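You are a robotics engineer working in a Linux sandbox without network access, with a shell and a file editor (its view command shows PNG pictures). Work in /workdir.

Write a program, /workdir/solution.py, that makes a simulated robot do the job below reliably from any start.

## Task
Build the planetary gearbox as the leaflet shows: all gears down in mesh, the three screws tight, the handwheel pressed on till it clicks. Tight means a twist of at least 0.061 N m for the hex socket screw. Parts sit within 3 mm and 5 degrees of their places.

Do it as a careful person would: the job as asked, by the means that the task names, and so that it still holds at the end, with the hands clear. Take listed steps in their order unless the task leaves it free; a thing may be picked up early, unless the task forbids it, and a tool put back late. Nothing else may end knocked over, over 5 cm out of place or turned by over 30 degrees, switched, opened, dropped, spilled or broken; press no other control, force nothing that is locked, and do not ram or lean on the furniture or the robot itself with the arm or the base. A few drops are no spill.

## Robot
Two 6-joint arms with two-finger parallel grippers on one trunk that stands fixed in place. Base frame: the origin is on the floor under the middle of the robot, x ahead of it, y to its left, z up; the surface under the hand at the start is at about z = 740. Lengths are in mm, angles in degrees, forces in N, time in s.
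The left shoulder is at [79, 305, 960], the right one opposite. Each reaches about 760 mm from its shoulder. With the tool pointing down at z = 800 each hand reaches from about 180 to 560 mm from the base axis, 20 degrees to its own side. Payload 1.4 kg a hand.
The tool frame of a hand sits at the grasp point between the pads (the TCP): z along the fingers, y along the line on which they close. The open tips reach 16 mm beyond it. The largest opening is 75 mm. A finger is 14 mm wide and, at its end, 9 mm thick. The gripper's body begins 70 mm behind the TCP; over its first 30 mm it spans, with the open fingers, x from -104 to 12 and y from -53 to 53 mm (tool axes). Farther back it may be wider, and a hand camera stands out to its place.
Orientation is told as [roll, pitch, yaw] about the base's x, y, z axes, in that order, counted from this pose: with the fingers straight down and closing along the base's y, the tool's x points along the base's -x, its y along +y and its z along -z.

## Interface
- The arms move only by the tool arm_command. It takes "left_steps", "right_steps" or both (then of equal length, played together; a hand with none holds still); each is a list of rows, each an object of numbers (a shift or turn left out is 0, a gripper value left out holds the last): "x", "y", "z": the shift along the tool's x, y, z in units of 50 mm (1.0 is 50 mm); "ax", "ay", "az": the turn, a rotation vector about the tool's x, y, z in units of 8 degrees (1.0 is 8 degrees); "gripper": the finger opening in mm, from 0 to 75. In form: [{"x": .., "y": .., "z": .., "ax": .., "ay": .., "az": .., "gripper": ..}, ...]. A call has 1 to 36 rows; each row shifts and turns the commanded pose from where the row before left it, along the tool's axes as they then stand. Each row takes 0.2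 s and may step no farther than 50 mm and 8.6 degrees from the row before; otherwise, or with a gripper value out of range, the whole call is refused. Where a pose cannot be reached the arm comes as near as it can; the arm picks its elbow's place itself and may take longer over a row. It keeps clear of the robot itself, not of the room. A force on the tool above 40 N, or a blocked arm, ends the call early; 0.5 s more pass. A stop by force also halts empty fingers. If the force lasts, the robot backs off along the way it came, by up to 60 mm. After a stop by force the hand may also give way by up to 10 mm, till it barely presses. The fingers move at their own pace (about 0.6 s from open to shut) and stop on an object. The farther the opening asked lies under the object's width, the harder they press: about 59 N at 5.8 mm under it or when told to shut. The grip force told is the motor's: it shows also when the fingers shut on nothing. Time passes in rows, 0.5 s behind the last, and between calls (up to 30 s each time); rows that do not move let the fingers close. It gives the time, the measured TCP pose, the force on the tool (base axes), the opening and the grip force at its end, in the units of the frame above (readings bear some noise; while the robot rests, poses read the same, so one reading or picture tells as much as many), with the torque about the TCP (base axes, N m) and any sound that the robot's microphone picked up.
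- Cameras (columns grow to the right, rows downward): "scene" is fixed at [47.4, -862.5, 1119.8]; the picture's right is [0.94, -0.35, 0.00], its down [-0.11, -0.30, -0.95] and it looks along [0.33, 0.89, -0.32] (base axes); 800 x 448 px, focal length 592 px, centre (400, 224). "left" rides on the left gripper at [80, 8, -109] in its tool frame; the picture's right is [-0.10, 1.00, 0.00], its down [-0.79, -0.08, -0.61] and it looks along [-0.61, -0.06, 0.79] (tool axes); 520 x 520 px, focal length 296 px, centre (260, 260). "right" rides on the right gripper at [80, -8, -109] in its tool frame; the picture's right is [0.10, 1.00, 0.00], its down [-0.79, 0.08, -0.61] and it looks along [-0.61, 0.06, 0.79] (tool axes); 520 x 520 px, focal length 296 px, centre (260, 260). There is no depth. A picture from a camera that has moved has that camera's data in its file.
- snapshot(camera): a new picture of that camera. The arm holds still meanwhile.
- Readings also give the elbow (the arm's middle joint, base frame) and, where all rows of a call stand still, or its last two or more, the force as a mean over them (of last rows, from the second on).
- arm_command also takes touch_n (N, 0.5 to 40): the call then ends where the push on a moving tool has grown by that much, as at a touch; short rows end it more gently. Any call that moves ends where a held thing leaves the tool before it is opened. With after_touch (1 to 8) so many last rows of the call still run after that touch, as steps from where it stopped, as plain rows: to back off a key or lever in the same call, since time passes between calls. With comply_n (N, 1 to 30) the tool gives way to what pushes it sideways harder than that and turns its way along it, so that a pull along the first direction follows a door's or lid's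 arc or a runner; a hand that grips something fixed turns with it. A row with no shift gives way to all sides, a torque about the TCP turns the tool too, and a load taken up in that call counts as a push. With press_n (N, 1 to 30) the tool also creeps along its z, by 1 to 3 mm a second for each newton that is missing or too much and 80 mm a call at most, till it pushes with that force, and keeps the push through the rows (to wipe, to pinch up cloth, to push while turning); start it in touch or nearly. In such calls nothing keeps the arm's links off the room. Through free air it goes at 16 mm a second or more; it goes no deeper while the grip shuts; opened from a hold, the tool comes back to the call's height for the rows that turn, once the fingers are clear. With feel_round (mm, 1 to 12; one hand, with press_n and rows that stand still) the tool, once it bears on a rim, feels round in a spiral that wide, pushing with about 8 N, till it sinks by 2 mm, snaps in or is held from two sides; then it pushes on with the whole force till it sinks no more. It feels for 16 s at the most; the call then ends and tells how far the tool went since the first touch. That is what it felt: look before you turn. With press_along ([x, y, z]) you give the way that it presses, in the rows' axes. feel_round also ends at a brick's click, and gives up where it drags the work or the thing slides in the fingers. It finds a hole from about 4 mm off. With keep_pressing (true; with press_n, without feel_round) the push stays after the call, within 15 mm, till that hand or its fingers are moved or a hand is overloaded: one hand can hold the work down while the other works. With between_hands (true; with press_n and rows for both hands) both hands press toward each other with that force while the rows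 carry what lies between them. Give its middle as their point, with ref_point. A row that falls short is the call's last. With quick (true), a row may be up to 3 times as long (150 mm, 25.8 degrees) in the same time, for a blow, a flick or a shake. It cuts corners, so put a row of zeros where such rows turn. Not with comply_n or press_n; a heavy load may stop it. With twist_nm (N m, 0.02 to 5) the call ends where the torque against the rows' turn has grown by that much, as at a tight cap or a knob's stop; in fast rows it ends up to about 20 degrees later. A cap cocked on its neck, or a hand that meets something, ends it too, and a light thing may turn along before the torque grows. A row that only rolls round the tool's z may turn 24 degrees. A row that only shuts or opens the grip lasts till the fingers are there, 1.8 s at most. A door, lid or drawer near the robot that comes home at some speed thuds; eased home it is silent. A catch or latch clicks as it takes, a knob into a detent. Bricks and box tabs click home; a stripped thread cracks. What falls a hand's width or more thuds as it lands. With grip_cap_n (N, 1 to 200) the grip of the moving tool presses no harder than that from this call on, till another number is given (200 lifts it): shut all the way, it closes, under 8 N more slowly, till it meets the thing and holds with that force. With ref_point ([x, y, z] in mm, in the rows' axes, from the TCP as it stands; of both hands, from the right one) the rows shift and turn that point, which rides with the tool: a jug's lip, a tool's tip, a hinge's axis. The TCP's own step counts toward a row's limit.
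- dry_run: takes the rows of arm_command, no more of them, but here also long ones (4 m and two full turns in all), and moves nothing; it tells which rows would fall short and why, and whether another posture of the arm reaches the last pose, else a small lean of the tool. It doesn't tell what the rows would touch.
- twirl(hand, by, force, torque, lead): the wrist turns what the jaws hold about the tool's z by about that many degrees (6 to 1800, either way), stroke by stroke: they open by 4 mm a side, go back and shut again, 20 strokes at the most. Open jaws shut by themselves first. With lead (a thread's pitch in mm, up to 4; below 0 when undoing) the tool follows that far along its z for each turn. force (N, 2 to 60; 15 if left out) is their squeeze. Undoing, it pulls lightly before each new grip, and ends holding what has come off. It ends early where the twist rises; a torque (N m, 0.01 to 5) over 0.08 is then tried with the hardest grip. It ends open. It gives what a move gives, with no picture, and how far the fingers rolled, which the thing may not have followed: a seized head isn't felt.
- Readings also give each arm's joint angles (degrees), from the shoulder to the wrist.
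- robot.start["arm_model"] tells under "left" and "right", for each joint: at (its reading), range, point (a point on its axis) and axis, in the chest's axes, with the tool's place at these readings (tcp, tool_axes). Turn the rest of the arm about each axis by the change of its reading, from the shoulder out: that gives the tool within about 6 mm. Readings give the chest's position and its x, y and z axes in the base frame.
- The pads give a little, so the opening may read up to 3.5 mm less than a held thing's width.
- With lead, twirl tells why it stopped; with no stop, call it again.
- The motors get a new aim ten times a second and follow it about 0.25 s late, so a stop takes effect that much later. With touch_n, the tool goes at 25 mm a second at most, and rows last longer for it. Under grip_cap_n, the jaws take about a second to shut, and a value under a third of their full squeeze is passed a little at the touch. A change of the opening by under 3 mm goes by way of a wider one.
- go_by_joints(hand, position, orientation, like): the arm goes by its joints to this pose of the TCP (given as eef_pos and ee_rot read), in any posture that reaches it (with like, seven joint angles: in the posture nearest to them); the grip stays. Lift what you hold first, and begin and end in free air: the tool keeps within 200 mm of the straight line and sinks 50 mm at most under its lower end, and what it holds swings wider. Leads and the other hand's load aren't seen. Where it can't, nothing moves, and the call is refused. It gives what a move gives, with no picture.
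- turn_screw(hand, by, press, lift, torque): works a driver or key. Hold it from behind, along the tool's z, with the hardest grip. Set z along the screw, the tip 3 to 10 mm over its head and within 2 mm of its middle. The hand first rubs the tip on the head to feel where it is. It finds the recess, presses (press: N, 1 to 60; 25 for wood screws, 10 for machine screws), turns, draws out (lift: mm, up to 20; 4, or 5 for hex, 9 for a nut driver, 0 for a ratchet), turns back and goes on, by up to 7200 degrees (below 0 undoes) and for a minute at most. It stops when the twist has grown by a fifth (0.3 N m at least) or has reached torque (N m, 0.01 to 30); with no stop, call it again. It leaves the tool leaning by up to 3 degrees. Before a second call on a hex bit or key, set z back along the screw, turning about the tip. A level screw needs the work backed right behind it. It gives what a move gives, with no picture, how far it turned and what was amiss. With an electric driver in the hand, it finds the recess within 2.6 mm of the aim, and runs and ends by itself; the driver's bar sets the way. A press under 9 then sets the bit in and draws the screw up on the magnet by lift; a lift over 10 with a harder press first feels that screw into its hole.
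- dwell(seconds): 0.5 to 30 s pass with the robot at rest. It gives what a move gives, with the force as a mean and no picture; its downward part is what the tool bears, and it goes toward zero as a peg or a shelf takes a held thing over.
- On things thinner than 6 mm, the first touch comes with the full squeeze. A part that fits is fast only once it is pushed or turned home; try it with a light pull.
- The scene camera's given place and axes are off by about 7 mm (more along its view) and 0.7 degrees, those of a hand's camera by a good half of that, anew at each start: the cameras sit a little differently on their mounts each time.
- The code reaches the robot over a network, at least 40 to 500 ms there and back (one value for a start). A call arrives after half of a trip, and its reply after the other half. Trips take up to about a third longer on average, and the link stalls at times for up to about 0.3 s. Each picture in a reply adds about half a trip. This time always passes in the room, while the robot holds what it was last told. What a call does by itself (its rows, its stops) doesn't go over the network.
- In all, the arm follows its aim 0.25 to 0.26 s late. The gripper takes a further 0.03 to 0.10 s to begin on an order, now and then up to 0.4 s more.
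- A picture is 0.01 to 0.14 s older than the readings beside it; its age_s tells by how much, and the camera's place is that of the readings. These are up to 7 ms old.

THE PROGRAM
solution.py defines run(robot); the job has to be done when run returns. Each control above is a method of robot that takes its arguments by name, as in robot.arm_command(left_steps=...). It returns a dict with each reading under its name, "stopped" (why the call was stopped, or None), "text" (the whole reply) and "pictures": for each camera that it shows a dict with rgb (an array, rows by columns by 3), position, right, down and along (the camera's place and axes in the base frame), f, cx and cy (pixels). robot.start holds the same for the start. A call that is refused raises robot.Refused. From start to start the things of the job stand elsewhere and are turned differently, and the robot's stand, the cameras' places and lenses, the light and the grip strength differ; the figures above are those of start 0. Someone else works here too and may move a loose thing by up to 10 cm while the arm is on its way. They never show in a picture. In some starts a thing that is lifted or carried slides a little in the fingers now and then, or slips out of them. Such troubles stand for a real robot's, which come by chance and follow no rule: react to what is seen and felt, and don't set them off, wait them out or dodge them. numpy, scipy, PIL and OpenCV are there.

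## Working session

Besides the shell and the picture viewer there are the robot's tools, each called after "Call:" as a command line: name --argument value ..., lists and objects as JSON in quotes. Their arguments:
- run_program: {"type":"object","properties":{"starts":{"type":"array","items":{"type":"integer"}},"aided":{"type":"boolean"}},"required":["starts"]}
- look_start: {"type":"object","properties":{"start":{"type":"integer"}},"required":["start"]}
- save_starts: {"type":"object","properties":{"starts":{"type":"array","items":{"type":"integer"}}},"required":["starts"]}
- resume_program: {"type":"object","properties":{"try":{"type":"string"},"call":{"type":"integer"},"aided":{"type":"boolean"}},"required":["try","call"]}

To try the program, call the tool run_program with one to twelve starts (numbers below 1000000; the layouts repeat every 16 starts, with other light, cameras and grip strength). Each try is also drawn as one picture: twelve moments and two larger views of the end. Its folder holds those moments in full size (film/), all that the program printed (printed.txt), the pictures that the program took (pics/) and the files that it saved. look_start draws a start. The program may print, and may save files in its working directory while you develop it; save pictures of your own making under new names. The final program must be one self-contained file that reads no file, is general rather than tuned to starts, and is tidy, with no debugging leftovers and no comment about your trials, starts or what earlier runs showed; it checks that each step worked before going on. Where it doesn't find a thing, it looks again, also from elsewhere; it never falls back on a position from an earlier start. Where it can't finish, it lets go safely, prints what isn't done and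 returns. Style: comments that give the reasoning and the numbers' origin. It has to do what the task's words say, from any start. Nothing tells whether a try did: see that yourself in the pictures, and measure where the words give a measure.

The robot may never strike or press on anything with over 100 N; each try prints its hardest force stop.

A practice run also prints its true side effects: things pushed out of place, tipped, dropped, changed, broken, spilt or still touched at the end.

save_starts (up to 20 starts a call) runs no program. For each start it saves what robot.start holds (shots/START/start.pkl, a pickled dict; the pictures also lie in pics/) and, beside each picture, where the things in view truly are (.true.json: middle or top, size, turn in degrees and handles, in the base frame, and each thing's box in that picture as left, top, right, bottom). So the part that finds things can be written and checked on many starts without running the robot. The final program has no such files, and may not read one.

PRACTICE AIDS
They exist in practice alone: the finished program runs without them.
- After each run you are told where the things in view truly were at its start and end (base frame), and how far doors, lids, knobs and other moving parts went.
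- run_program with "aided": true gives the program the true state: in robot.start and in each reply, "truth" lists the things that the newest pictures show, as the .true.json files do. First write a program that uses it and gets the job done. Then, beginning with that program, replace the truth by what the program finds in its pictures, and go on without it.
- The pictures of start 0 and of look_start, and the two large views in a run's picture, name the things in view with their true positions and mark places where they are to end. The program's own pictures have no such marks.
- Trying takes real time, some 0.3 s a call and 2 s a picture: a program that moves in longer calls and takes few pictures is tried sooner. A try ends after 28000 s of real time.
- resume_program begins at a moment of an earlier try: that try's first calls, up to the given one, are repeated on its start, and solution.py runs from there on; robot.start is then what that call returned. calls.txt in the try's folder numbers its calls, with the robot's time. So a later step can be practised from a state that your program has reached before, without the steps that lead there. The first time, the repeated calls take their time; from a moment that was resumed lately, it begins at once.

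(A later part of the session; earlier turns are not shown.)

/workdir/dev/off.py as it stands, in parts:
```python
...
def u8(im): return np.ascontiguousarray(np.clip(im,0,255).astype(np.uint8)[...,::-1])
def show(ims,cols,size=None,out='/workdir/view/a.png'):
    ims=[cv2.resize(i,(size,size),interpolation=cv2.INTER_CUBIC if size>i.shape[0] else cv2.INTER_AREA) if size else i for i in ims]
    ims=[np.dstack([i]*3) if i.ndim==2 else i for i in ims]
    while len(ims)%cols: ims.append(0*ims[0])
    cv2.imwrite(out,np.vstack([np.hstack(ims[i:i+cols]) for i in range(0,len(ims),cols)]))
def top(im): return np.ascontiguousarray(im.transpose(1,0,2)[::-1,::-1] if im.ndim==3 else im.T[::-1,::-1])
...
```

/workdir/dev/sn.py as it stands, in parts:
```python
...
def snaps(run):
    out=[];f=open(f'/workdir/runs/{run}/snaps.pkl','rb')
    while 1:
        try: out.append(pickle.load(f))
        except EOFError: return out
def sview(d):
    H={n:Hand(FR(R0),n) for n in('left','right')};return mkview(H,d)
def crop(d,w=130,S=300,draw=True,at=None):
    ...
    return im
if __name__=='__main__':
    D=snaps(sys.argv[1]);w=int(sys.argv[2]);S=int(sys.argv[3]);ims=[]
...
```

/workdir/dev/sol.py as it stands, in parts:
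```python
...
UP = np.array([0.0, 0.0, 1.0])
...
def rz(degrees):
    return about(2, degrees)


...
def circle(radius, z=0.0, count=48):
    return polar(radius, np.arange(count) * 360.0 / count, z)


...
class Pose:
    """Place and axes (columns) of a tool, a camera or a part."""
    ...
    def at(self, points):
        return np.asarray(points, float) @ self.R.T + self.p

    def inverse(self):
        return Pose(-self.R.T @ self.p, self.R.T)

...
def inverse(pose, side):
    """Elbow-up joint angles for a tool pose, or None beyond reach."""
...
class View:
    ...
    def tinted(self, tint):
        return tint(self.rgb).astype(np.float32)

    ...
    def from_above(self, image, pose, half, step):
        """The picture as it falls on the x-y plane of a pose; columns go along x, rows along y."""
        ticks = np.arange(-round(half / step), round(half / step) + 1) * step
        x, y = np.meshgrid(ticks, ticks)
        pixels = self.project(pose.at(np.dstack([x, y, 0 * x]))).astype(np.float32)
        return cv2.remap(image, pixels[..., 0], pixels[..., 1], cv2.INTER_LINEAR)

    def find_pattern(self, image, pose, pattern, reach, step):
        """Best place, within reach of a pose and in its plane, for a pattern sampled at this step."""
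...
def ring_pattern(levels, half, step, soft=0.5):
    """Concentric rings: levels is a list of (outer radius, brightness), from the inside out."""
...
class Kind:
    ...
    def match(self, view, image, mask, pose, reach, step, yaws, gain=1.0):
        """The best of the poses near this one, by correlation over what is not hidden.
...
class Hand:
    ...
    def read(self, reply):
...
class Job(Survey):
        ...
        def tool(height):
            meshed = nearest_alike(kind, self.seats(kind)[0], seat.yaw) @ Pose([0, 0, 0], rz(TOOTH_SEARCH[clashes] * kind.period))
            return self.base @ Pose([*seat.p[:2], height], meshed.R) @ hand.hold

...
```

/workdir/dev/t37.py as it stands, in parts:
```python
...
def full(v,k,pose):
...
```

View /workdir/view/a.png

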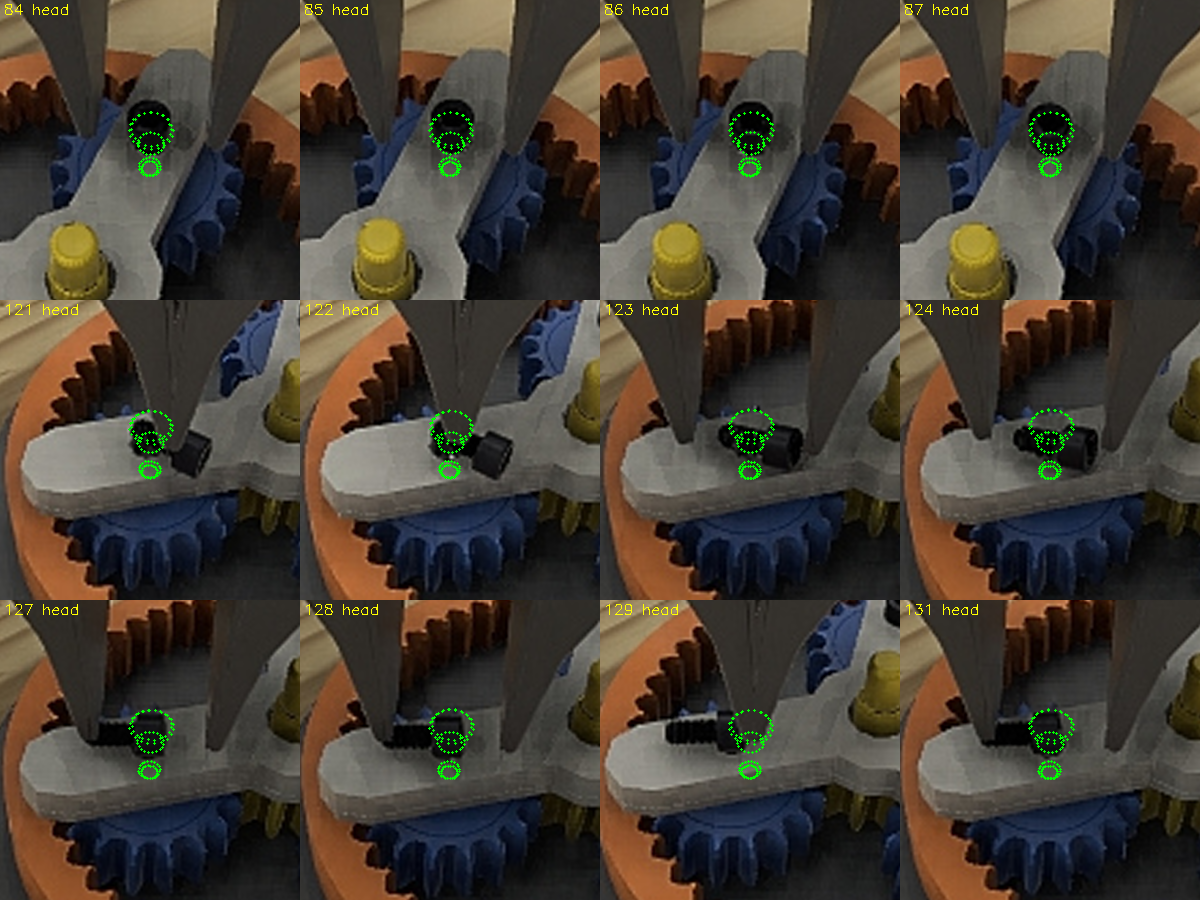

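```bash
cd /workdir; cat > dev/t71.py <<'EOF'
import re,glob,sys
num=lambda s:[float(x) for x in re.findall(r'-?\d+\.?\d*',s)]
kind=sys.argv[1]
for f in sorted(sum([glob.glob(f'/workdir/runs/{p}*/log.txt') for p in sys.argv[2:]],[])):
    L=open(f).read().split('\n')
    for i,l in enumerate(L):
        if re.match(f'== {kind} .* direct',l):
            seg=[]
            for m in L[i+1:]:
                seg.append(m)
                if m.startswith(('==','!!')): break
            out=[]
            for m in seg:
                if m.startswith(' @ in'): n=num(m);out.append('| in(%.1f,%.1f) %.1f'%(n[0],n[1],n[2]))
                elif m.startswith((' @ on',' @ rock',' @ lower ')): n=num(m);out.append('%s%.1f'%({'on':'','rocked':'r','lower':'L'}[m.split()[1]],n[2]))
                elif 'SLID' in m: out.append('SLID%.1f'%num(m)[0])
                elif m.startswith(' built'): n=num(m);out.append('B(%.1f,%.1f) %.2f'%(n[0],n[1],n[4]))
                elif m.endswith('after'): out.append('#'+m.split()[1])
            print(f.split('/')[3].replace('_start',':'),l.split(']')[1].split()[1][0],l.split(']')[1].split()[2],' '.join(out)[:400],seg[-1][:50] if seg[-1].startswith('!!') else '')
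EOF
python3 dev/t71.py screw 030 029_start132 029_start140
```

```text
029:132 r 0 | in(-0.1,0.5) 30.5 28.8 #61 B(-0.8,-0.5) 0.86 
029:132 r 0 | in(0.4,-0.2) 29.4 29.2 #67 B(-0.7,-0.5) 0.94 
029:132 r 0 | in(-0.9,0.0) 29.5 27.7 #73 B(-0.8,-0.6) 0.96 
029:140 l -7 | in(0.0,0.1) 29.7 27.7 #72 B(-0.8,-0.0) 0.95 
029:140 r 7 | in(0.1,0.5) 34.3 32.9 | in(-0.3,-0.2) 29.9 27.0 #79 B(-1.3,-0.5) 0.94 
029:140 r -7 | in(-0.4,-1.4) 32.2 25.4 #85 B(-1.0,-0.1) 0.97 
030:144 r 0  !! trouble the lying screw is not where it was
030:144 l 0 | in(0.1,-0.1) 34.5 33.8 | in(0.3,-0.2) 34.5 33.7 | in(0.3,-0.6) 34.7 33.8 | in(-1.4,0.3) 30.0 27.9 #93 B(-1.2,0.6) 0.96 
030:144 r 0 | in(0.2,0.4) 34.5 34.0 | in(-0.0,-0.7) 34.7 34.3 | in(-0.1,-0.7) 34.5 34.0 | in(-0.7,0.3) 34.5 34.0 | in(0.6,0.5) 34.7 34.3 | in(-0.3,0.8) 34.6 34.1 | in(-0.5,0.3) 34.6 34.1 | in(-0.3,-1.1) 34.3 34.0 | in(1.4,-0.1) 34.3 33.9 | in(-2.8,0.2) 34.7 34.2 | in(0.1,-0.0) 34.5 34.0 !! trouble the screw did not go down
030:144 r 0 | in(0.3,0.0) 34.2 33.8 | in(-1.4,-0.2) 34.3 33.8 | in(0.4,-0.6) 34.3 33.8 | in(-0.7,0.1) 34.2 33.7 | in(0.4,0.3) 34.3 33.9 | in(-0.0,0.7) 34.2 33.8 | in(-1.7,-0.4) 34.3 33.8 | in(0.6,-1.2) 33.9 33.5 | in(1.3,-0.2) 34.1 33.7 | in(-2.6,-0.5) 34.2 33.7 | in(-0.1,0.1) 34.2 33.8 !! trouble the screw did not go down
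030:144 r 0 | in(1.0,0.1) 34.6 34.2 | in(-0.3,-1.1) 29.4 28.4 #134 B(-1.8,-0.4) 0.92 
030:145 r 0 | in(-0.0,0.7) 29.3 28.5 #65 B(-1.0,-0.3) 0.92 
030:145 r 0 | in(-0.0,0.6) 29.9 28.2 #71 B(-0.7,-0.2) 0.93 
030:145 r 0 | in(0.8,0.9) 34.8 34.4 | in(-0.9,-0.3) 29.2 28.3 #82 B(-0.8,-0.4) 0.97 
030:147 r 0 | in(0.2,0.6) 35.2 34.1 | in(-0.2,0.2) 35.5 34.3 | in(-0.4,-0.7) 35.3 34.5 | in(-0.4,0.4) 35.3 34.4 | in(0.6,0.5) 35.2 34.2 | in(-0.3,1.3) 35.5 34.2 | in(-0.5,-0.1) 35.7 34.1 | in(-0.7,-1.2) 35.4 34.3 | in(2.1,0.1) 35.5 34.4 | in(-1.6,-0.3) 35.4 34.4 | in(-1.1,-0.1) 35.5 34.1 !! trouble the screw did not go down
030:147 r 0 | in(1.1,0.6) 34.2 33.2 | in(-0.4,-0.3) 34.1 32.9 | in(0.1,-0.4) 34.3 33.0 | in(-0.2,0.7) 34.3 33.0 | in(1.0,-0.7) 34.3 33.1 | in(-0.5,1.0) 34.3 32.9 | in(-1.7,-0.0) 34.1 32.9 | in(-0.4,-0.8) 29.3 27.0 #88 B(-1.4,-0.6) 0.95 
030:147 l 0 | in(-0.1,-0.3) 34.3 33.1 | in(-1.0,-0.2) 34.3 33.4 | in(0.0,-0.3) 34.3 33.2 | in(-0.5,-0.2) 34.1 33.4 | in(0.2,-0.1) 34.2 33.2 | in(0.2,0.7) 34.1 33.2 | in(-0.9,-0.3) 34.2 33.2 | in(-0.4,-0.9) 34.2 33.3 | in(1.6,-0.2) 33.9 33.5 | in(-2.1,0.3) 34.1 33.5 | in(0.3,-0.0) 34.1 33.2 !! trouble the screw did not go down
030:147 l 0 | in(-0.2,0.1) 33.4 32.8 | in(-1.3,0.3) 29.4 27.0 #112 B(-1.2,0.5) 0.97 
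030:147 l 0 | in(0.0,0.2) 29.5 28.3 #122 B(-1.0,0.6) 0.95 
030:149 l 0 | in(0.5,-0.4) 35.1 28.3 #66 B(-1.0,0.6) 0.94 
030:149 r 0 | in(1.2,0.8) 35.1 34.6 | in(0.1,-0.3) 35.1 34.6 | in(-0.2,-0.1) 34.9 34.5 | in(-0.5,-0.9) 29.5 28.9 #75 B(-1.4,-0.4) 0.88 
030:149 r 0 | in(0.9,0.7) 33.9 33.3 | in(0.2,-0.1) 33.7 33.3 | in(-1.0,-1.1) 29.7 27.3 #83 B(-1.6,-0.5) 0.95 
030:150 r 0 | in(0.7,-0.4) 30.0 28.4 #72 B(-0.8,-0.3) 0.85 
030:150 r 0 | in(-0.7,-0.3) 29.2 28.9 #78 B(-1.0,-0.6) 0.94 
030:151 l 0 | in(-0.1,-0.2) 30.5 27.3 #69 B(-1.7,0.4) 0.87 
030:151 r -7 SLID2.6 SLID2.1 | in(-1.1,0.2) 29.2 27.1 #75 B(-1.1,-1.1) 0.94 
030:151 l 0 | in(-0.3,1.3) 30.1 27.6 #81 B(-0.1,0.2) 0.97 
030:152 r 0 | in(-0.2,-0.6) 29.2 28.7 #93 B(-0.4,-0.5) 0.95 
030:152 r 0 | in(0.2,0.8) 29.6 28.9 #99 B(-0.3,-0.2) 0.91 
030:152 r -7 | in(-0.5,0.0) 29.5 28.1 #105 B(-0.9,-0.1) 0.98 
030:154 r 0 | in(0.9,0.5) 34.6 33.4 | in(-0.0,-0.7) 29.5 27.6 #62 B(-1.2,-0.6) 0.85 
030:154 r 0 | in(1.4,0.1) 34.7 33.6 | in(-0.2,-0.7) 28.9 27.4 #69 B(-0.2,-0.2) 0.96 
030:154 r -7 | in(-0.9,0.3) 29.6 27.3 #75 B(-1.1,-0.8) 0.95 
030:155 l 0 | in(0.1,-0.4) 36.3 27.4 #61 B(-1.3,0.4) 0.97 
030:155 r 0 | in(0.9,0.0) 30.8 26.3 #67 B(-1.1,-0.5) 0.96 
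030:157 r 0 | in(0.5,-0.1) 29.4 27.8 #69 B(-0.7,-0.3) 0.90 
030:157 r 0 | in(0.9,-0.5) 31.0 29.3 #76 B(-0.5,-0.3) 0.91 
030:157 r 0 | in(0.2,0.6) 31.7 30.5 30.3 #82 B(0.8,-0.2) 0.62 
030:158 r 0 | in(0.2,-0.3) 29.6 28.1 #67 B(-0.6,-0.4) 0.85 
030:158 r 0 | in(0.5,0.1) 28.8 28.0 #73 B(-1.1,-0.6) 0.91 
030:158 r 0 | in(-0.9,0.4) 33.4 32.9 | in(0.6,0.2) 33.5 28.1 #80 B(-1.1,-0.5) 0.96 
030:159 l 0 | in(0.4,0.6) 28.9 26.5 #63 B(-0.8,0.2) 0.96 
030:159 r 0 | in(1.1,0.3) 34.1 33.4 | in(-1.1,-0.7) 29.4 28.3 #70 B(-1.4,-0.6) 0.95 
030:159 r 0 | in(1.1,-0.5) 31.7 27.5 #76 B(-1.2,-0.7) 0.93 
```

```bash
cd /workdir; awk '/^== screw.*direct/{n++} n==1' runs/030_start147/log.txt | head -42 | cut -c1-140;  awk '/^== screw.*direct/{n++} n==3' runs/030_start144/log.txt | head -30 | cut -c1-140
```

```text
== screw [282.5 9.5 740.0] direct right 0 0.00 0.00 0.00 0.00 t 526.30
   judged screw [281.3 9.0 740.0] 0.00 0.92 0.75 1.98 0.79 1
 refind screw [-1.3 -0.5 0.0] 0.00 0.95 1.00 False
   # 59 find
 touch [0.2 0.4 -0.1] [0.5 0.2 0.1] [-0.6 -0.1 7.2] 9.76 0
 refind screw [-1.2 -0.0 0.0] 0.00 0.87 1.00 False
   # 60 find
 at grasp [-1.1 0.7 -10.3]
 at grasp [-0.2 -0.2 1.0]
 shut 6.70 49.70 [0.1 0.2 -0.5]
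   # 61 held
 held [-0.6 -0.5 26.8] [0.4 -0.3 -0.0] 0.00 0.97 0.48 6.70
   # 62 held
 held [-0.2 -0.5 26.8] [-0.4 0.0 -0.0] 0.00 0.98 0.35 5.80
 base [-0.7 1.2 -0.7] -0.00 [0.1 0.1] 63 0
 keeper [-0.2 -1.2 26.5] 0.04 0.92 0.76
   # 63 held
 held [-0.3 -0.9 26.8] [0.1 -0.4 -0.0] 0.00 0.96 0.34 5.80
 base [0.0 0.4 0.1] 0.00 [0.1 0.1] 60 0
 keeper [-0.3 -1.4 26.5] 0.01 0.84 0.50
 @ trial [0.4 -1.3 44.6 0.2 -0.2 -0.2] [0.4 0.8 0.2 -0.2 0.0 0.0]
 @ in [0.2 0.6 35.2 0.5 -0.1 0.1] [0.4 0.2 4.7] aside [0.0 0.0 0.0] 0 0 0.40
 @ on [-0.2 1.5 34.1 0.5 -0.1 0.1] [1.4 0.8 9.7]
   # 64 tried
 base [-0.3 -0.2 -1.5] -0.00 [0.2 0.1] 58 0
 keeper [-0.2 -1.3 26.5] -0.03 0.81 0.41
 @ down [0.1 1.4 34.1 0.5 -0.1 0.1] [1.4 0.8 9.7]
 @ in [-0.2 0.2 35.5 0.5 -0.1 0.1] [2.1 2.7 4.1] aside [-0.1 -0.3 0.0] -0.40 0 -0.30
 @ on [-0.5 0.8 34.3 0.6 -0.2 0.2] [1.1 -0.2 9.3]
   # 65 tried
 base [-0.3 0.2 -1.6] 0.00 [0.2 0.1] 60 0
 keeper [-0.1 -1.3 26.5] 0.01 0.80 0.40
 @ down [-0.5 0.5 34.3 0.6 -0.1 0.2] [1.1 -0.2 9.3]
 @ in [-0.4 -0.7 35.3 0.5 -0.3 0.2] [1.5 1.5 4.7] aside [-0.2 -0.4 0.0] 0 -0.40 -0.60
 @ on [-0.9 -0.5 34.5 0.5 -0.3 0.2] [0.6 0.1 9.6]
   # 66 tried
 base [0.3 -0.3 -1.4] 0.00 [0.2 0.0] 60 0
 keeper [-0.2 -1.3 26.5] -0.07 0.81 0.39
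 @ down [-0.8 -0.0 34.5 0.6 -0.3 0.2] [0.6 0.1 9.6]
 @ in [-0.4 0.4 35.3 -0.2 0.1 -0.0] [1.0 0.1 4.7] aside [-0.0 -0.2 0.0] -0.80 0 -0.60
 @ on [-0.6 0.8 34.4 -0.1 -0.0 -0.1] [3.3 2.9 10.0]
   # 67 tried
== screw [302.2 -413.2 740.0] direct right 0 0.00 0.00 0.00 0.00 t 1068.10
   judged screw [299.5 -412.9 740.0] 0.00 0.92 0.71 1.92 0.85 1
 refind screw [-2.8 0.4 0.0] 0.00 0.97 1.00 False
   # 94 find
 touch [0.2 -0.3 0.1] [0.0 -0.0 -0.3] [-0.6 0.1 8.8] 8.34 0
 refind screw [-1.1 0.5 0.0] 0.00 0.91 1.00 False
   # 95 find
 at grasp [-1.7 0.1 -10.3]
 at grasp [-0.6 -0.4 -0.1]
 shut 6.70 58.80 [-0.8 0.6 0.4]
   # 96 held
 held [-0.7 -0.6 25.9] [1.5 0.0 0.0] 0.00 0.96 0.51 6.70
   # 97 held
 held [-0.2 -0.8 25.9] [-0.5 -0.2 -0.0] 0.00 0.94 0.50 6.70
 base [0.1 0.7 -0.4] -0.00 [0.1 -0.0] 62 0
 keeper [-0.1 -0.3 26.5] -0.11 0.75 0.96
   # 98 held
 held [-1.2 -1.2 25.9] [1.0 -0.4 -0.0] 0.00 0.96 0.48 6.70
 base [-0.7 0.6 0.6] -0.00 [0.1 0.0] 57 0
 keeper [-0.6 -0.2 26.5] 0.12 0.71 0.80
 @ trial [1.7 -1.3 42.9 -0.8 -0.1 -0.3] [0.4 0.6 0.5 -0.4 0.0 0.0]
 @ in [0.2 0.4 34.5 -0.5 -0.1 -0.4] [1.7 -0.4 5.4] aside [0.0 0.0 0.0] 0 0 0.40
 @ on [-0.0 0.6 34.0 -0.4 -0.1 -0.4] [0.6 0.9 10.4]
   # 99 tried
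 base [-0.5 0.2 -1.1] 0.00 [0.2 -0.0] 59 0
 keeper [-0.7 -0.1 26.5] 0.07 0.67 0.68
 @ down [0.2 0.2 34.1 -0.4 -0.1 -0.4] [0.6 0.9 10.4]
 @ in [-0.0 -0.7 34.7 -0.5 -0.3 -0.2] [0.2 0.7 6.3] aside [-0.1 -0.2 0.0] -0.40 0 -0.30
 @ on [-0.3 -0.4 34.3 -0.5 -0.4 -0.3] [1.4 1.3 9.2]
   # 100 tried
```

```bash
cd /workdir/dev; cat > t72.py <<'EOF'
from sn import *
ims=[]
for a in sys.argv[2:]:
    run,idx=a.split(':');D=snaps('030_start'+run)
    for i in map(int,idx.split(',')):
        d=D[i];im=crop(d,80,300);cv2.putText(im,f"{run} {i} {d['tag']}",(3,14),0,.5,(0,255,255),1)
        im=(255*(im/255.)**0.6).astype(np.uint8);ims.append(im)
show(ims,int(sys.argv[1]))
EOF
python3 t72.py 4 147:61,63,64,73 144:96,98,99,108 157:79,81,82,76
```

```text
(no output)
```

View /workdir/view/a.png

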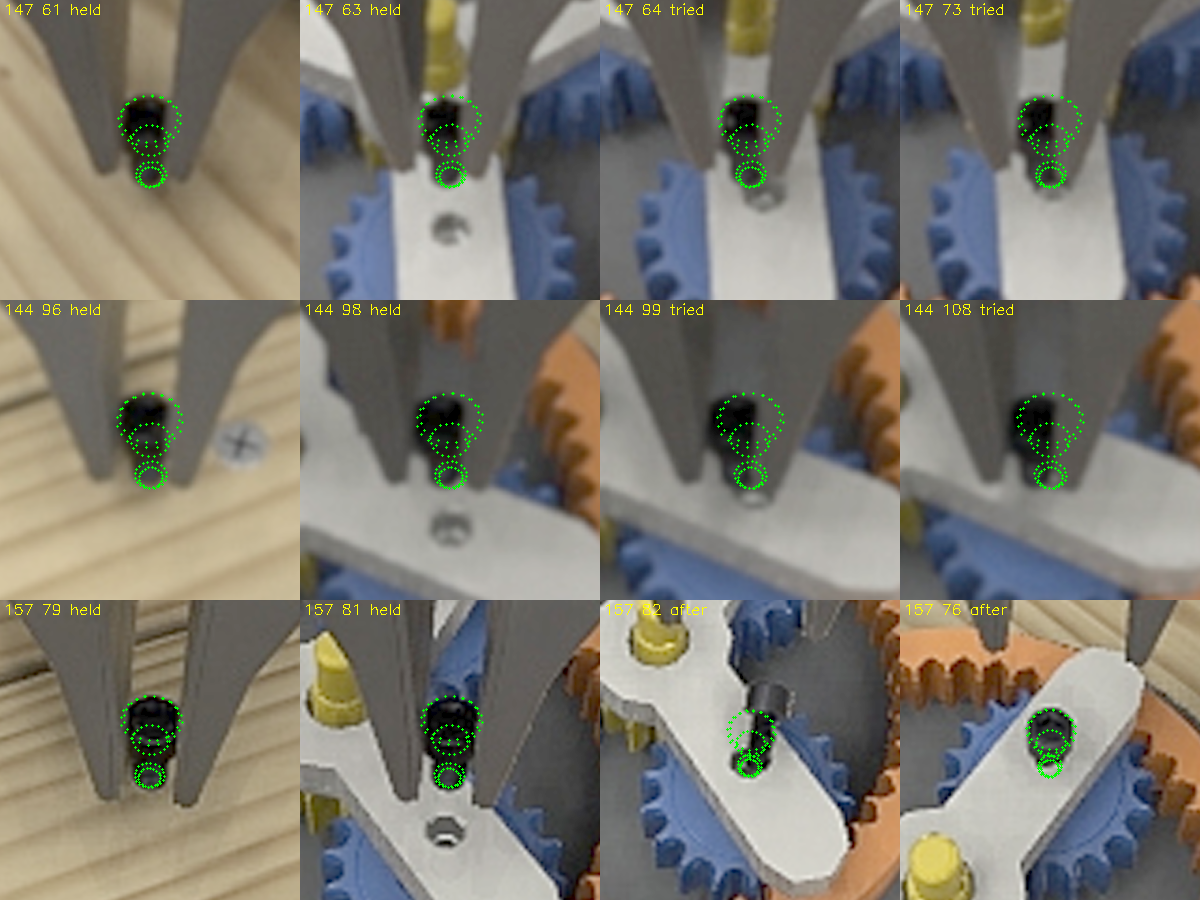

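```bash
cd /workdir/dev; cat > t73.py <<'EOF'
from sn import *
import re
num=lambda s:[float(x) for x in re.findall(r'-?\d+\.?\d*',s)]
def cases(pats):
  for f in sorted(sum([glob.glob(f'/workdir/runs/{p}*/log.txt') for p in pats],[])):
    L=open(f).read().split('\n');run=f.split('/')[3];D=snaps(run)
    for i,l in enumerate(L):
        if re.match('== screw .* direct',l):
            seg=[]
            for m in L[i+1:]:
                seg.append(m)
                if m.startswith(('==','!!')): break
            k=[j for j,m in enumerate(seg) if m.startswith(' @ trial')]
            if not k: continue
            held=[int(m.split()[1]) for m in seg[:k[0]] if m.startswith('   #') and 'held' in m]
            d=D[held[-1]];v=sview(d);part=Pose(*d['pose']);t=num(seg[k[0]]);R=rz(v.tool.yaw+180)
            hole=part.p-R@[t[0],t[1],0]+UP*(34.5-t[2])
            tries=[num(m)[:3] for m in seg if m.startswith(' @ in')]
            yield run,held,v,part,Pose(hole,R),tries,seg,D
if __name__=='__main__':
  ims=[]
  for run,held,v,part,hole,tries,seg,D in cases(['030']):
    if any('SLID' in m for m in seg): continue
    im=v.from_above(v.rgb,hole,8,0.125);im=top(u8(im));cv2.circle(im,(64,64),22,(0,255,0),1)
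    ok=[t for t in tries if t[2]<33];cv2.putText(im,run[9:]+v.hand.name[0]+' %d'%len(tries),(2,10),0,.4,(0,0,255),1)
    for t in tries: cv2.circle(im,(int(64-t[1]*8),int(64-t[0]*8)),2,(255,0,0) if t[2]<33 else (0,0,255),-1)
    ims.append(im)
  show(ims,9)
EOF
python3 t73.py
```

```text
(no output)
```

View /workdir/view/a.png

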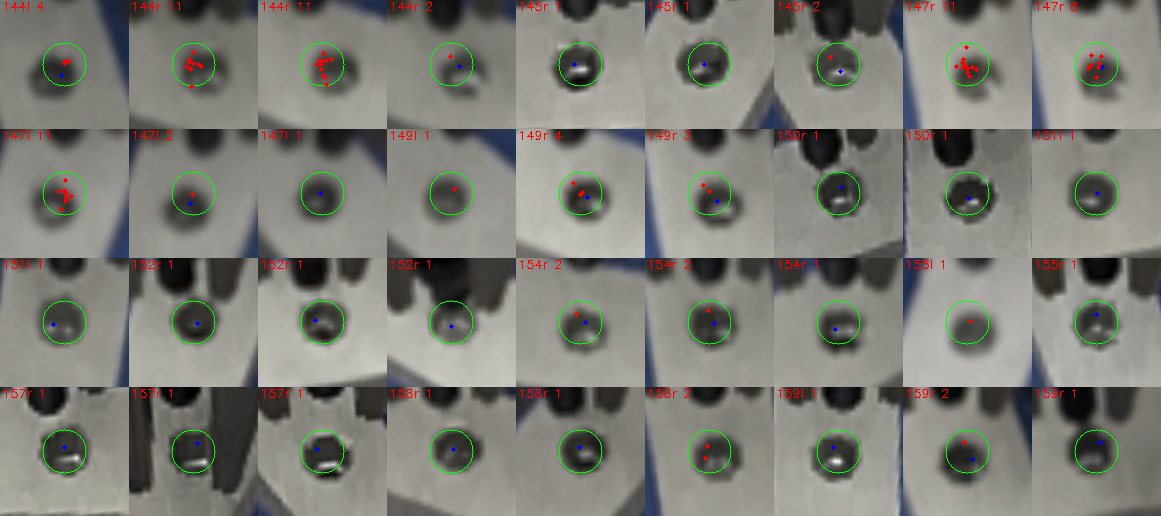

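```bash
cd /workdir; sed -n 422,450p runs/030_start157/log.txt | cut -c1-130; for s in 144 145 147 149 150 151 152 154 155 157 158 159; do awk -v s=$s '/^==/{on=/== screw.*direct/; if(on) printf "\n%s ", s} on&&/^ touch/{printf "T%s F%s ", $4,$10} on&&/^ at grasp/{printf "g%s ", $5} on&&/^ held/&&!h[NR-9]++{printf "h%s,%s ", $2,$4} on&&/@ in/&&!seen{printf "in%s ", $5}' runs/030_start$s/log.txt | tr -d '[]' | cut -c1-130; done
```

```text
== screw [494.1 -71.6 740.0] direct right 0 0.16 0.01 0.18 0.08 t 796.40
   judged screw [501.4 -69.3 740.0] 0.00 0.93 0.73 3.30 0.93 1
 refind screw [7.3 2.3 0.0] 0.00 0.97 1.00 False
   # 77 find
 touch [-0.6 -0.6 0.2] [-0.2 0.4 -0.2] [4.8 1.5 7.3] 11.13 0.81
 refind screw [-0.0 1.9 0.0] 0.00 0.94 1.00 False
   # 78 find
 at grasp [-0.9 2.5 -10.3]
 at grasp [1.1 3.0 -7.9]
 at grasp [1.1 0.6 -1.4]
 shut 7.00 53.60 [0.8 -0.4 0.5]
   # 79 held
 held [-4.4 0.3 25.8] [3.6 -0.1 0.0] 0.00 0.97 0.60 7.00
   # 80 held
 held [-4.3 0.2 25.8] [-0.1 -0.1 0.0] 0.00 0.85 0.60 7.00
 base [0.5 -0.4 0.4] -0.00 [0.1 0.1] 61 0
 keeper [-0.7 -0.3 26.5] -0.17 0.76 0.73
   # 81 held
 held [-4.6 0.1 25.8] [0.3 -0.2 -0.0] 0.00 0.84 0.60 7.00
 base [-0.8 -0.1 -0.9] -0.00 [0.1 0.1] 59 0
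 keeper [-0.8 0.0 26.5] 0.26 0.79 0.63
 @ trial [1.3 -0.8 45.3 -0.5 0.1 -0.2] [0.5 0.6 0.5 -0.6 0.0 0.0]
 @ in [0.2 0.6 31.7 -0.2 -0.0 -0.1] [0.3 0.8 4.4] aside [0.0 0.0 0.0] 0 0 0.40
 @ on [-0.3 1.4 30.5 -0.2 -0.0 -0.2] [1.1 0.6 9.9]
 @ on [-0.4 1.5 30.3 -0.1 -0.0 -0.2] [1.2 -0.4 11.7]
 base [0.4 -0.3 0.8] 0.00 [0.1 0.1] 63 0
 keeper [-0.7 -0.1 26.5] -0.53 0.78 0.90
   # 82 after
 built screw [0.8 -0.2 0.0] 0.00 0.62 1.00

144 
144 T-0.9 F6.3 g-10.3 g1.9 h1.3,28.0 h1.8,28.0 h1.2,28.0 in34.5 in34.5 in34.7 in30.0 
144 T0.1 F8.8 g-10.3 g-0.1 h-0.7,25.9 h-0.2,25.9 h-1.2,25.9 in34.5 in34.7 in34.5 in34.5 in34.7 in34.6 in34.6 in34.3 in34.3 in34.7 
144 T0.2 F6.6 g-10.3 g0.6 h0.3,26.9 h0.7,26.9 h0.3,26.9 in34.2 in34.3 in34.3 in34.2 in34.3 in34.2 in34.3 in33.9 in34.1 in34.2 in34
144 T0.3 F5.3 g-10.3 g0.7 h-0.1,26.4 h0.4,26.4 h-0.0,26.4 in34.6 in29.4 

145 T-0.6 F8.6 g-10.3 g-0.7 h0.3,25.2 h1.1,25.2 h0.5,25.2 in29.3 
145 T0.4 F5.2 g-10.3 g1.5 h0.6,27.2 h0.6,27.2 h0.4,27.2 in29.9 
145 T-0.6 F8.0 g-10.3 g0.3 h-0.7,26.6 h-0.7,26.6 h-0.8,26.6 in34.8 in29.2 

147 T-0.1 F7.2 g-10.3 g1.0 h-0.6,26.8 h-0.2,26.8 h-0.3,26.8 in35.2 in35.5 in35.3 in35.3 in35.2 in35.5 in35.7 in35.4 in35.5 in35.4 
147 T-0.5 F6.7 g-10.3 g0.3 h-1.1,26.5 h-0.7,26.5 h-1.2,26.5 in34.2 in34.1 in34.3 in34.3 in34.3 in34.3 in34.1 in29.3 
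147 T-0.8 F4.8 g-10.3 g1.0 h0.2,26.7 h0.1,26.7 h0.1,26.7 in34.3 in34.3 in34.3 in34.1 in34.2 in34.1 in34.2 in34.2 in33.9 in34.1 in3
147 T-0.9 F6.0 g-10.3 g1.2 h-0.2,27.4 h-0.4,27.4 h-0.3,27.4 in33.4 in29.4 
147 T-0.8 F5.8 g-10.3 g0.5 h0.1,26.4 h-0.5,26.4 h-0.5,26.4 in29.5 

149 T-1.2 F5.8 g-10.3 g0.7 h0.7,26.6 h1.2,26.6 h0.6,26.6 in35.1 
149 T0.2 F6.6 g-10.3 g2.0 h-1.0,28.3 h0.0,28.3 h-0.6,28.3 in35.1 in35.1 in34.9 in29.5 
149 T0.6 F5.3 g-10.3 g1.3 h-0.3,27.4 h-0.7,27.4 h-0.6,27.4 in33.9 in33.7 in29.7 

150 T3.0 F6.6 g-10.3 g1.9 h-0.4,27.6 h-0.3,27.6 h-0.9,27.6 in30.0 
150 T1.0 F5.3 g-10.3 g1.4 h0.7,26.9 h1.8,26.9 h1.6,26.9 in29.2 

151 T-0.6 F6.3 g-10.3 g2.1 h-0.4,27.9 h0.3,27.9 h-0.7,27.9 in30.5 
151 T-3.7 F4.4 g-10.3 g1.9 h-3.6,28.2 h-2.3,28.3 h-4.1,30.8 in29.2 
151 T-1.9 F6.6 g-10.3 g1.1 h-0.3,26.8 h-0.6,26.8 h-0.5,26.8 in30.1 

152 T2.0 F10.1 g-10.3 g0.2 h-1.3,26.0 h-1.9,26.0 h-1.4,26.0 in29.2 
152 T2.6 F5.5 g-10.3 g1.1 h-0.5,27.2 h-0.0,27.2 h-1.2,27.2 in29.6 
152 T2.3 F5.7 g-10.3 g0.7 h-2.0,26.9 h-1.8,26.9 h-1.5,27.0 in29.5 

154 T-2.0 F5.3 g-10.3 g1.1 h0.9,26.1 h1.6,26.1 h0.5,26.1 in34.6 in29.5 
154 T-2.2 F7.9 g-10.3 g0.1 h-1.0,26.3 h-1.4,26.3 h-1.3,26.3 in34.7 in28.9 
154 T-3.9 F6.7 g1.7 h-4.3,29.0 h-4.3,29.0 h-4.5,29.0 in29.6 

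155 T-1.4 F5.2 g-10.3 g1.4 h1.8,26.9 h1.4,26.9 h1.5,26.9 in36.3 
155 T-1.8 F7.3 g-10.3 g-0.4 h-2.4,25.8 h-2.8,25.8 h-2.8,25.8 in30.8 

157 T1.6 F6.7 g-10.3 g1.3 h-0.4,27.5 h-0.7,27.5 h-1.0,27.5 in29.4 
157 T0.0 F5.6 g-10.3 g-5.6 g-8.0 h-8.4,20.4 h-8.5,20.4 h-8.6,20.4 h-8.6,20.4 in31.0 
157 T0.2 F7.3 g-10.3 g-7.9 g-1.4 h-4.4,25.8 h-4.3,25.8 h-4.6,25.8 in31.7 

158 T2.9 F7.3 g-10.3 g1.6 h-1.0,26.8 h-0.7,26.8 h-1.3,26.8 in29.6 
158 T0.6 F6.0 g-10.3 g2.1 h-1.1,27.1 h-1.5,27.1 h-1.6,27.1 in28.8 
158 T0.9 F5.2 g-10.3 g2.2 h-0.9,27.1 h-1.1,27.1 h-0.9,27.1 in33.4 in33.5 

159 T-1.1 F5.1 g-10.3 g2.3 g0.8 h-0.6,25.6 h-0.8,25.6 h-0.6,25.6 in28.9 
159 T-0.1 F5.9 g-10.3 g2.7 g-0.3 h-1.0,24.0 h-1.5,24.0 h-1.3,24.0 in34.1 in29.4 
159 T-1.2 F8.5 g-10.3 g-0.8 h-0.6,25.5 h-0.9,25.5 h-1.7,25.5 in31.7 
```

```bash
cd /workdir; sed -n 388,402p runs/030_start157/log.txt | cut -c1-130; awk '$2>733 && $2<775' runs/030_start157/calls.txt | tr '\n' ';'; cd dev; cat > t74.py <<'EOF'
from sn import *
D=snaps('030_start157')
for i in (70,71,72,77,78,79):
    d=D[i];v=sview(d);print(i,d['tag'],d['hand'],np.round(d['q'],1),v.tool.p,d['pose'][0])
EOF
python3 t74.py; python3 t72.py 3 157:70,71,72,77,78,79
```

```text
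== screw [492.8 -109.1 740.0] direct right 0 0.05 0.00 0.05 0.05 t 733.30
   judged screw [501.4 -105.6 740.0] 0.00 0.92 0.69 3.28 0.82 1
 refind screw [8.5 3.4 0.0] 0.00 0.95 1.00 False
   # 70 find
 touch [-6.5 -3.4 0.0] [-0.9 1.5 -0.3] [3.5 1.1 5.6] 10.91 0.06
 refind screw [0.2 0.1 0.0] 0.00 0.91 1.00 False
   # 71 find
 at grasp [7.5 -0.2 -10.3]
 at grasp [3.1 -0.5 -5.6]
 at grasp [3.7 -0.6 -8.0]
 shut 6.50 53.80 [3.2 0.4 5.8]
   # 72 held
 held [-8.4 -0.0 20.4] [4.9 0.3 -0.0] 0.00 0.95 0.46 6.50
   # 73 held
 held [-8.5 0.5 20.4] [0.0 0.5 -0.0] 0.00 0.98 0.46 6.50
395 733.3 s arm_command;396 733.6 s snapshot;397 735.8 s arm_command;398 738.1 s arm_command;399 739.5 s arm_command;400 739.8 s snapshot;401 741.3 s go_by_joints;402 745.4 s arm_command;403 745.7 s snapshot;404 747.7 s arm_command;405 748.8 s go_by_joints;406 751.6 s arm_command;407 753.2 s arm_command;408 754.3 s go_by_joints;409 757.1 s arm_command;410 758.7 s arm_command;411 759.8 s go_by_joints;412 762.6 s arm_command;413 763.8 s arm_command;414 764.2 s snapshot;415 766.2 s arm_command;416 767.5 s arm_command;417 769.5 s arm_command;418 770.8 s arm_command;419 771.1 s snapshot;420 773.3 s arm_command;421 773.6 s snapshot;70 find right [27.5 67.7 35.  71.  91.  -4.6] [ 494.72 -103.12  819.1 ] [ 501.36 -105.65  740.  ]
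71 find right [26.9 75.2 34.8 66.4 91.  -4.5] [ 494.17 -108.29  755.86] [ 501.53 -105.54  740.02]
72 held right [27.  76.1 32.  67.7 91.1 -4.6] [ 498.13 -106.13  760.22] [ 505.16 -102.22  739.69]
77 find right [26.5 67.  37.1 70.1 91.  53.9] [494.35 -68.92 815.55] [501.38 -69.24 740.  ]
78 find right [26.1 74.2 36.6 64.4 90.8 54.6] [500.34 -69.35 755.76] [501.22 -67.25 740.24]
79 held right [26.4 73.2 36.3 65.3 90.8 54.5] [499.85 -66.27 766.1 ] [503.81 -68.31 740.25]
```

View /workdir/view/a.png

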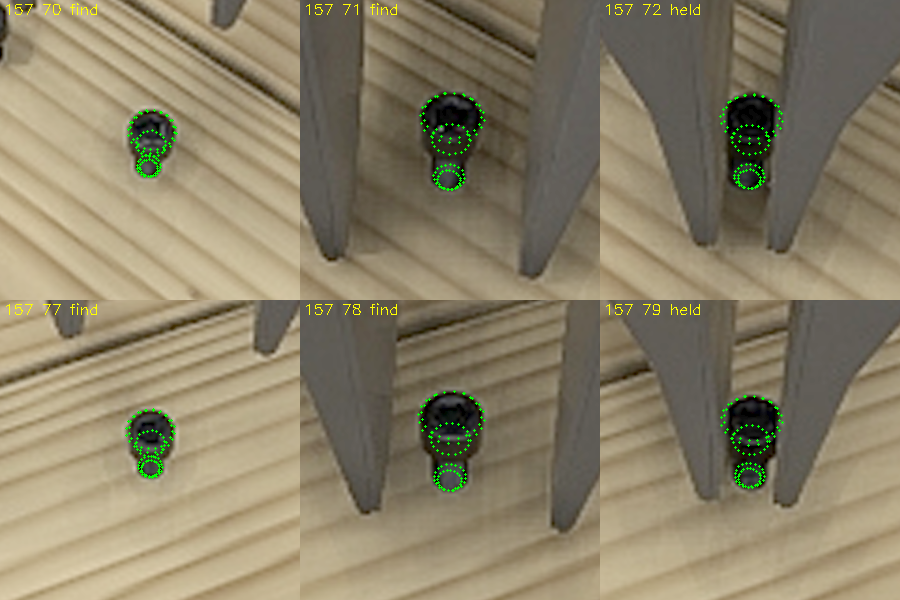

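```bash
cd /workdir/dev; cat > t75.py <<'EOF'
from t73 import *
HOLE=ring_pattern([(1.6,0.4),(2.8,0),(3.9,1),(99,0.5)],4.05,0.15)
ims=[];pts=[]
for run,held,v,part,hole,tries,seg,D in cases(['030','029_start132','029_start140']):
    if any('SLID' in m for m in seg): continue
    g=v.tinted(bright)
    p,score=v.find_pattern(g,hole,HOLE,2.7,0.15);o=hole.inverse().at(p)
    im=v.from_above(v.rgb,hole,8,0.125);im=top(u8(im));cv2.circle(im,(int(round(64-o[1]*8)),int(round(64-o[0]*8))),22,(0,255,0),1)
    cv2.putText(im,run[9:]+v.hand.name[0]+' %.2f'%score,(2,10),0,.4,(0,0,255),1)
    z0=[t[2] for t in tries if t[2]>33];dz=(z0[0]-34.5) if z0 else 0
    for t in tries: pts.append((t[0]-o[0]+dz*0.58,(t[1]-o[1])*v.hand.side,t[2]<33))
    ims.append(im)
show(ims,10)
im=np.full((384,384,3),255,np.uint8)
for r in (1,2,3): cv2.circle(im,(192,192),50*r,(200,200,200),1)
for x,y,ok in pts: cv2.circle(im,(int(192-y*50),int(192-x*50)),3,(255,0,0) if ok else (0,0,255),-1)
a=cv2.imread('/workdir/view/a.png');b=np.zeros((384,a.shape[1],3),np.uint8);b[:,:384]=im;cv2.imwrite('/workdir/view/a.png',np.vstack([a,b]))
P=np.array(pts);print(P[P[:,2]>0].mean(0),P[P[:,2]>0].std(0))
EOF
python3 t75.py
```

```text
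[0.39 0.05 1.  ] [0.82 0.74 0.  ]
```

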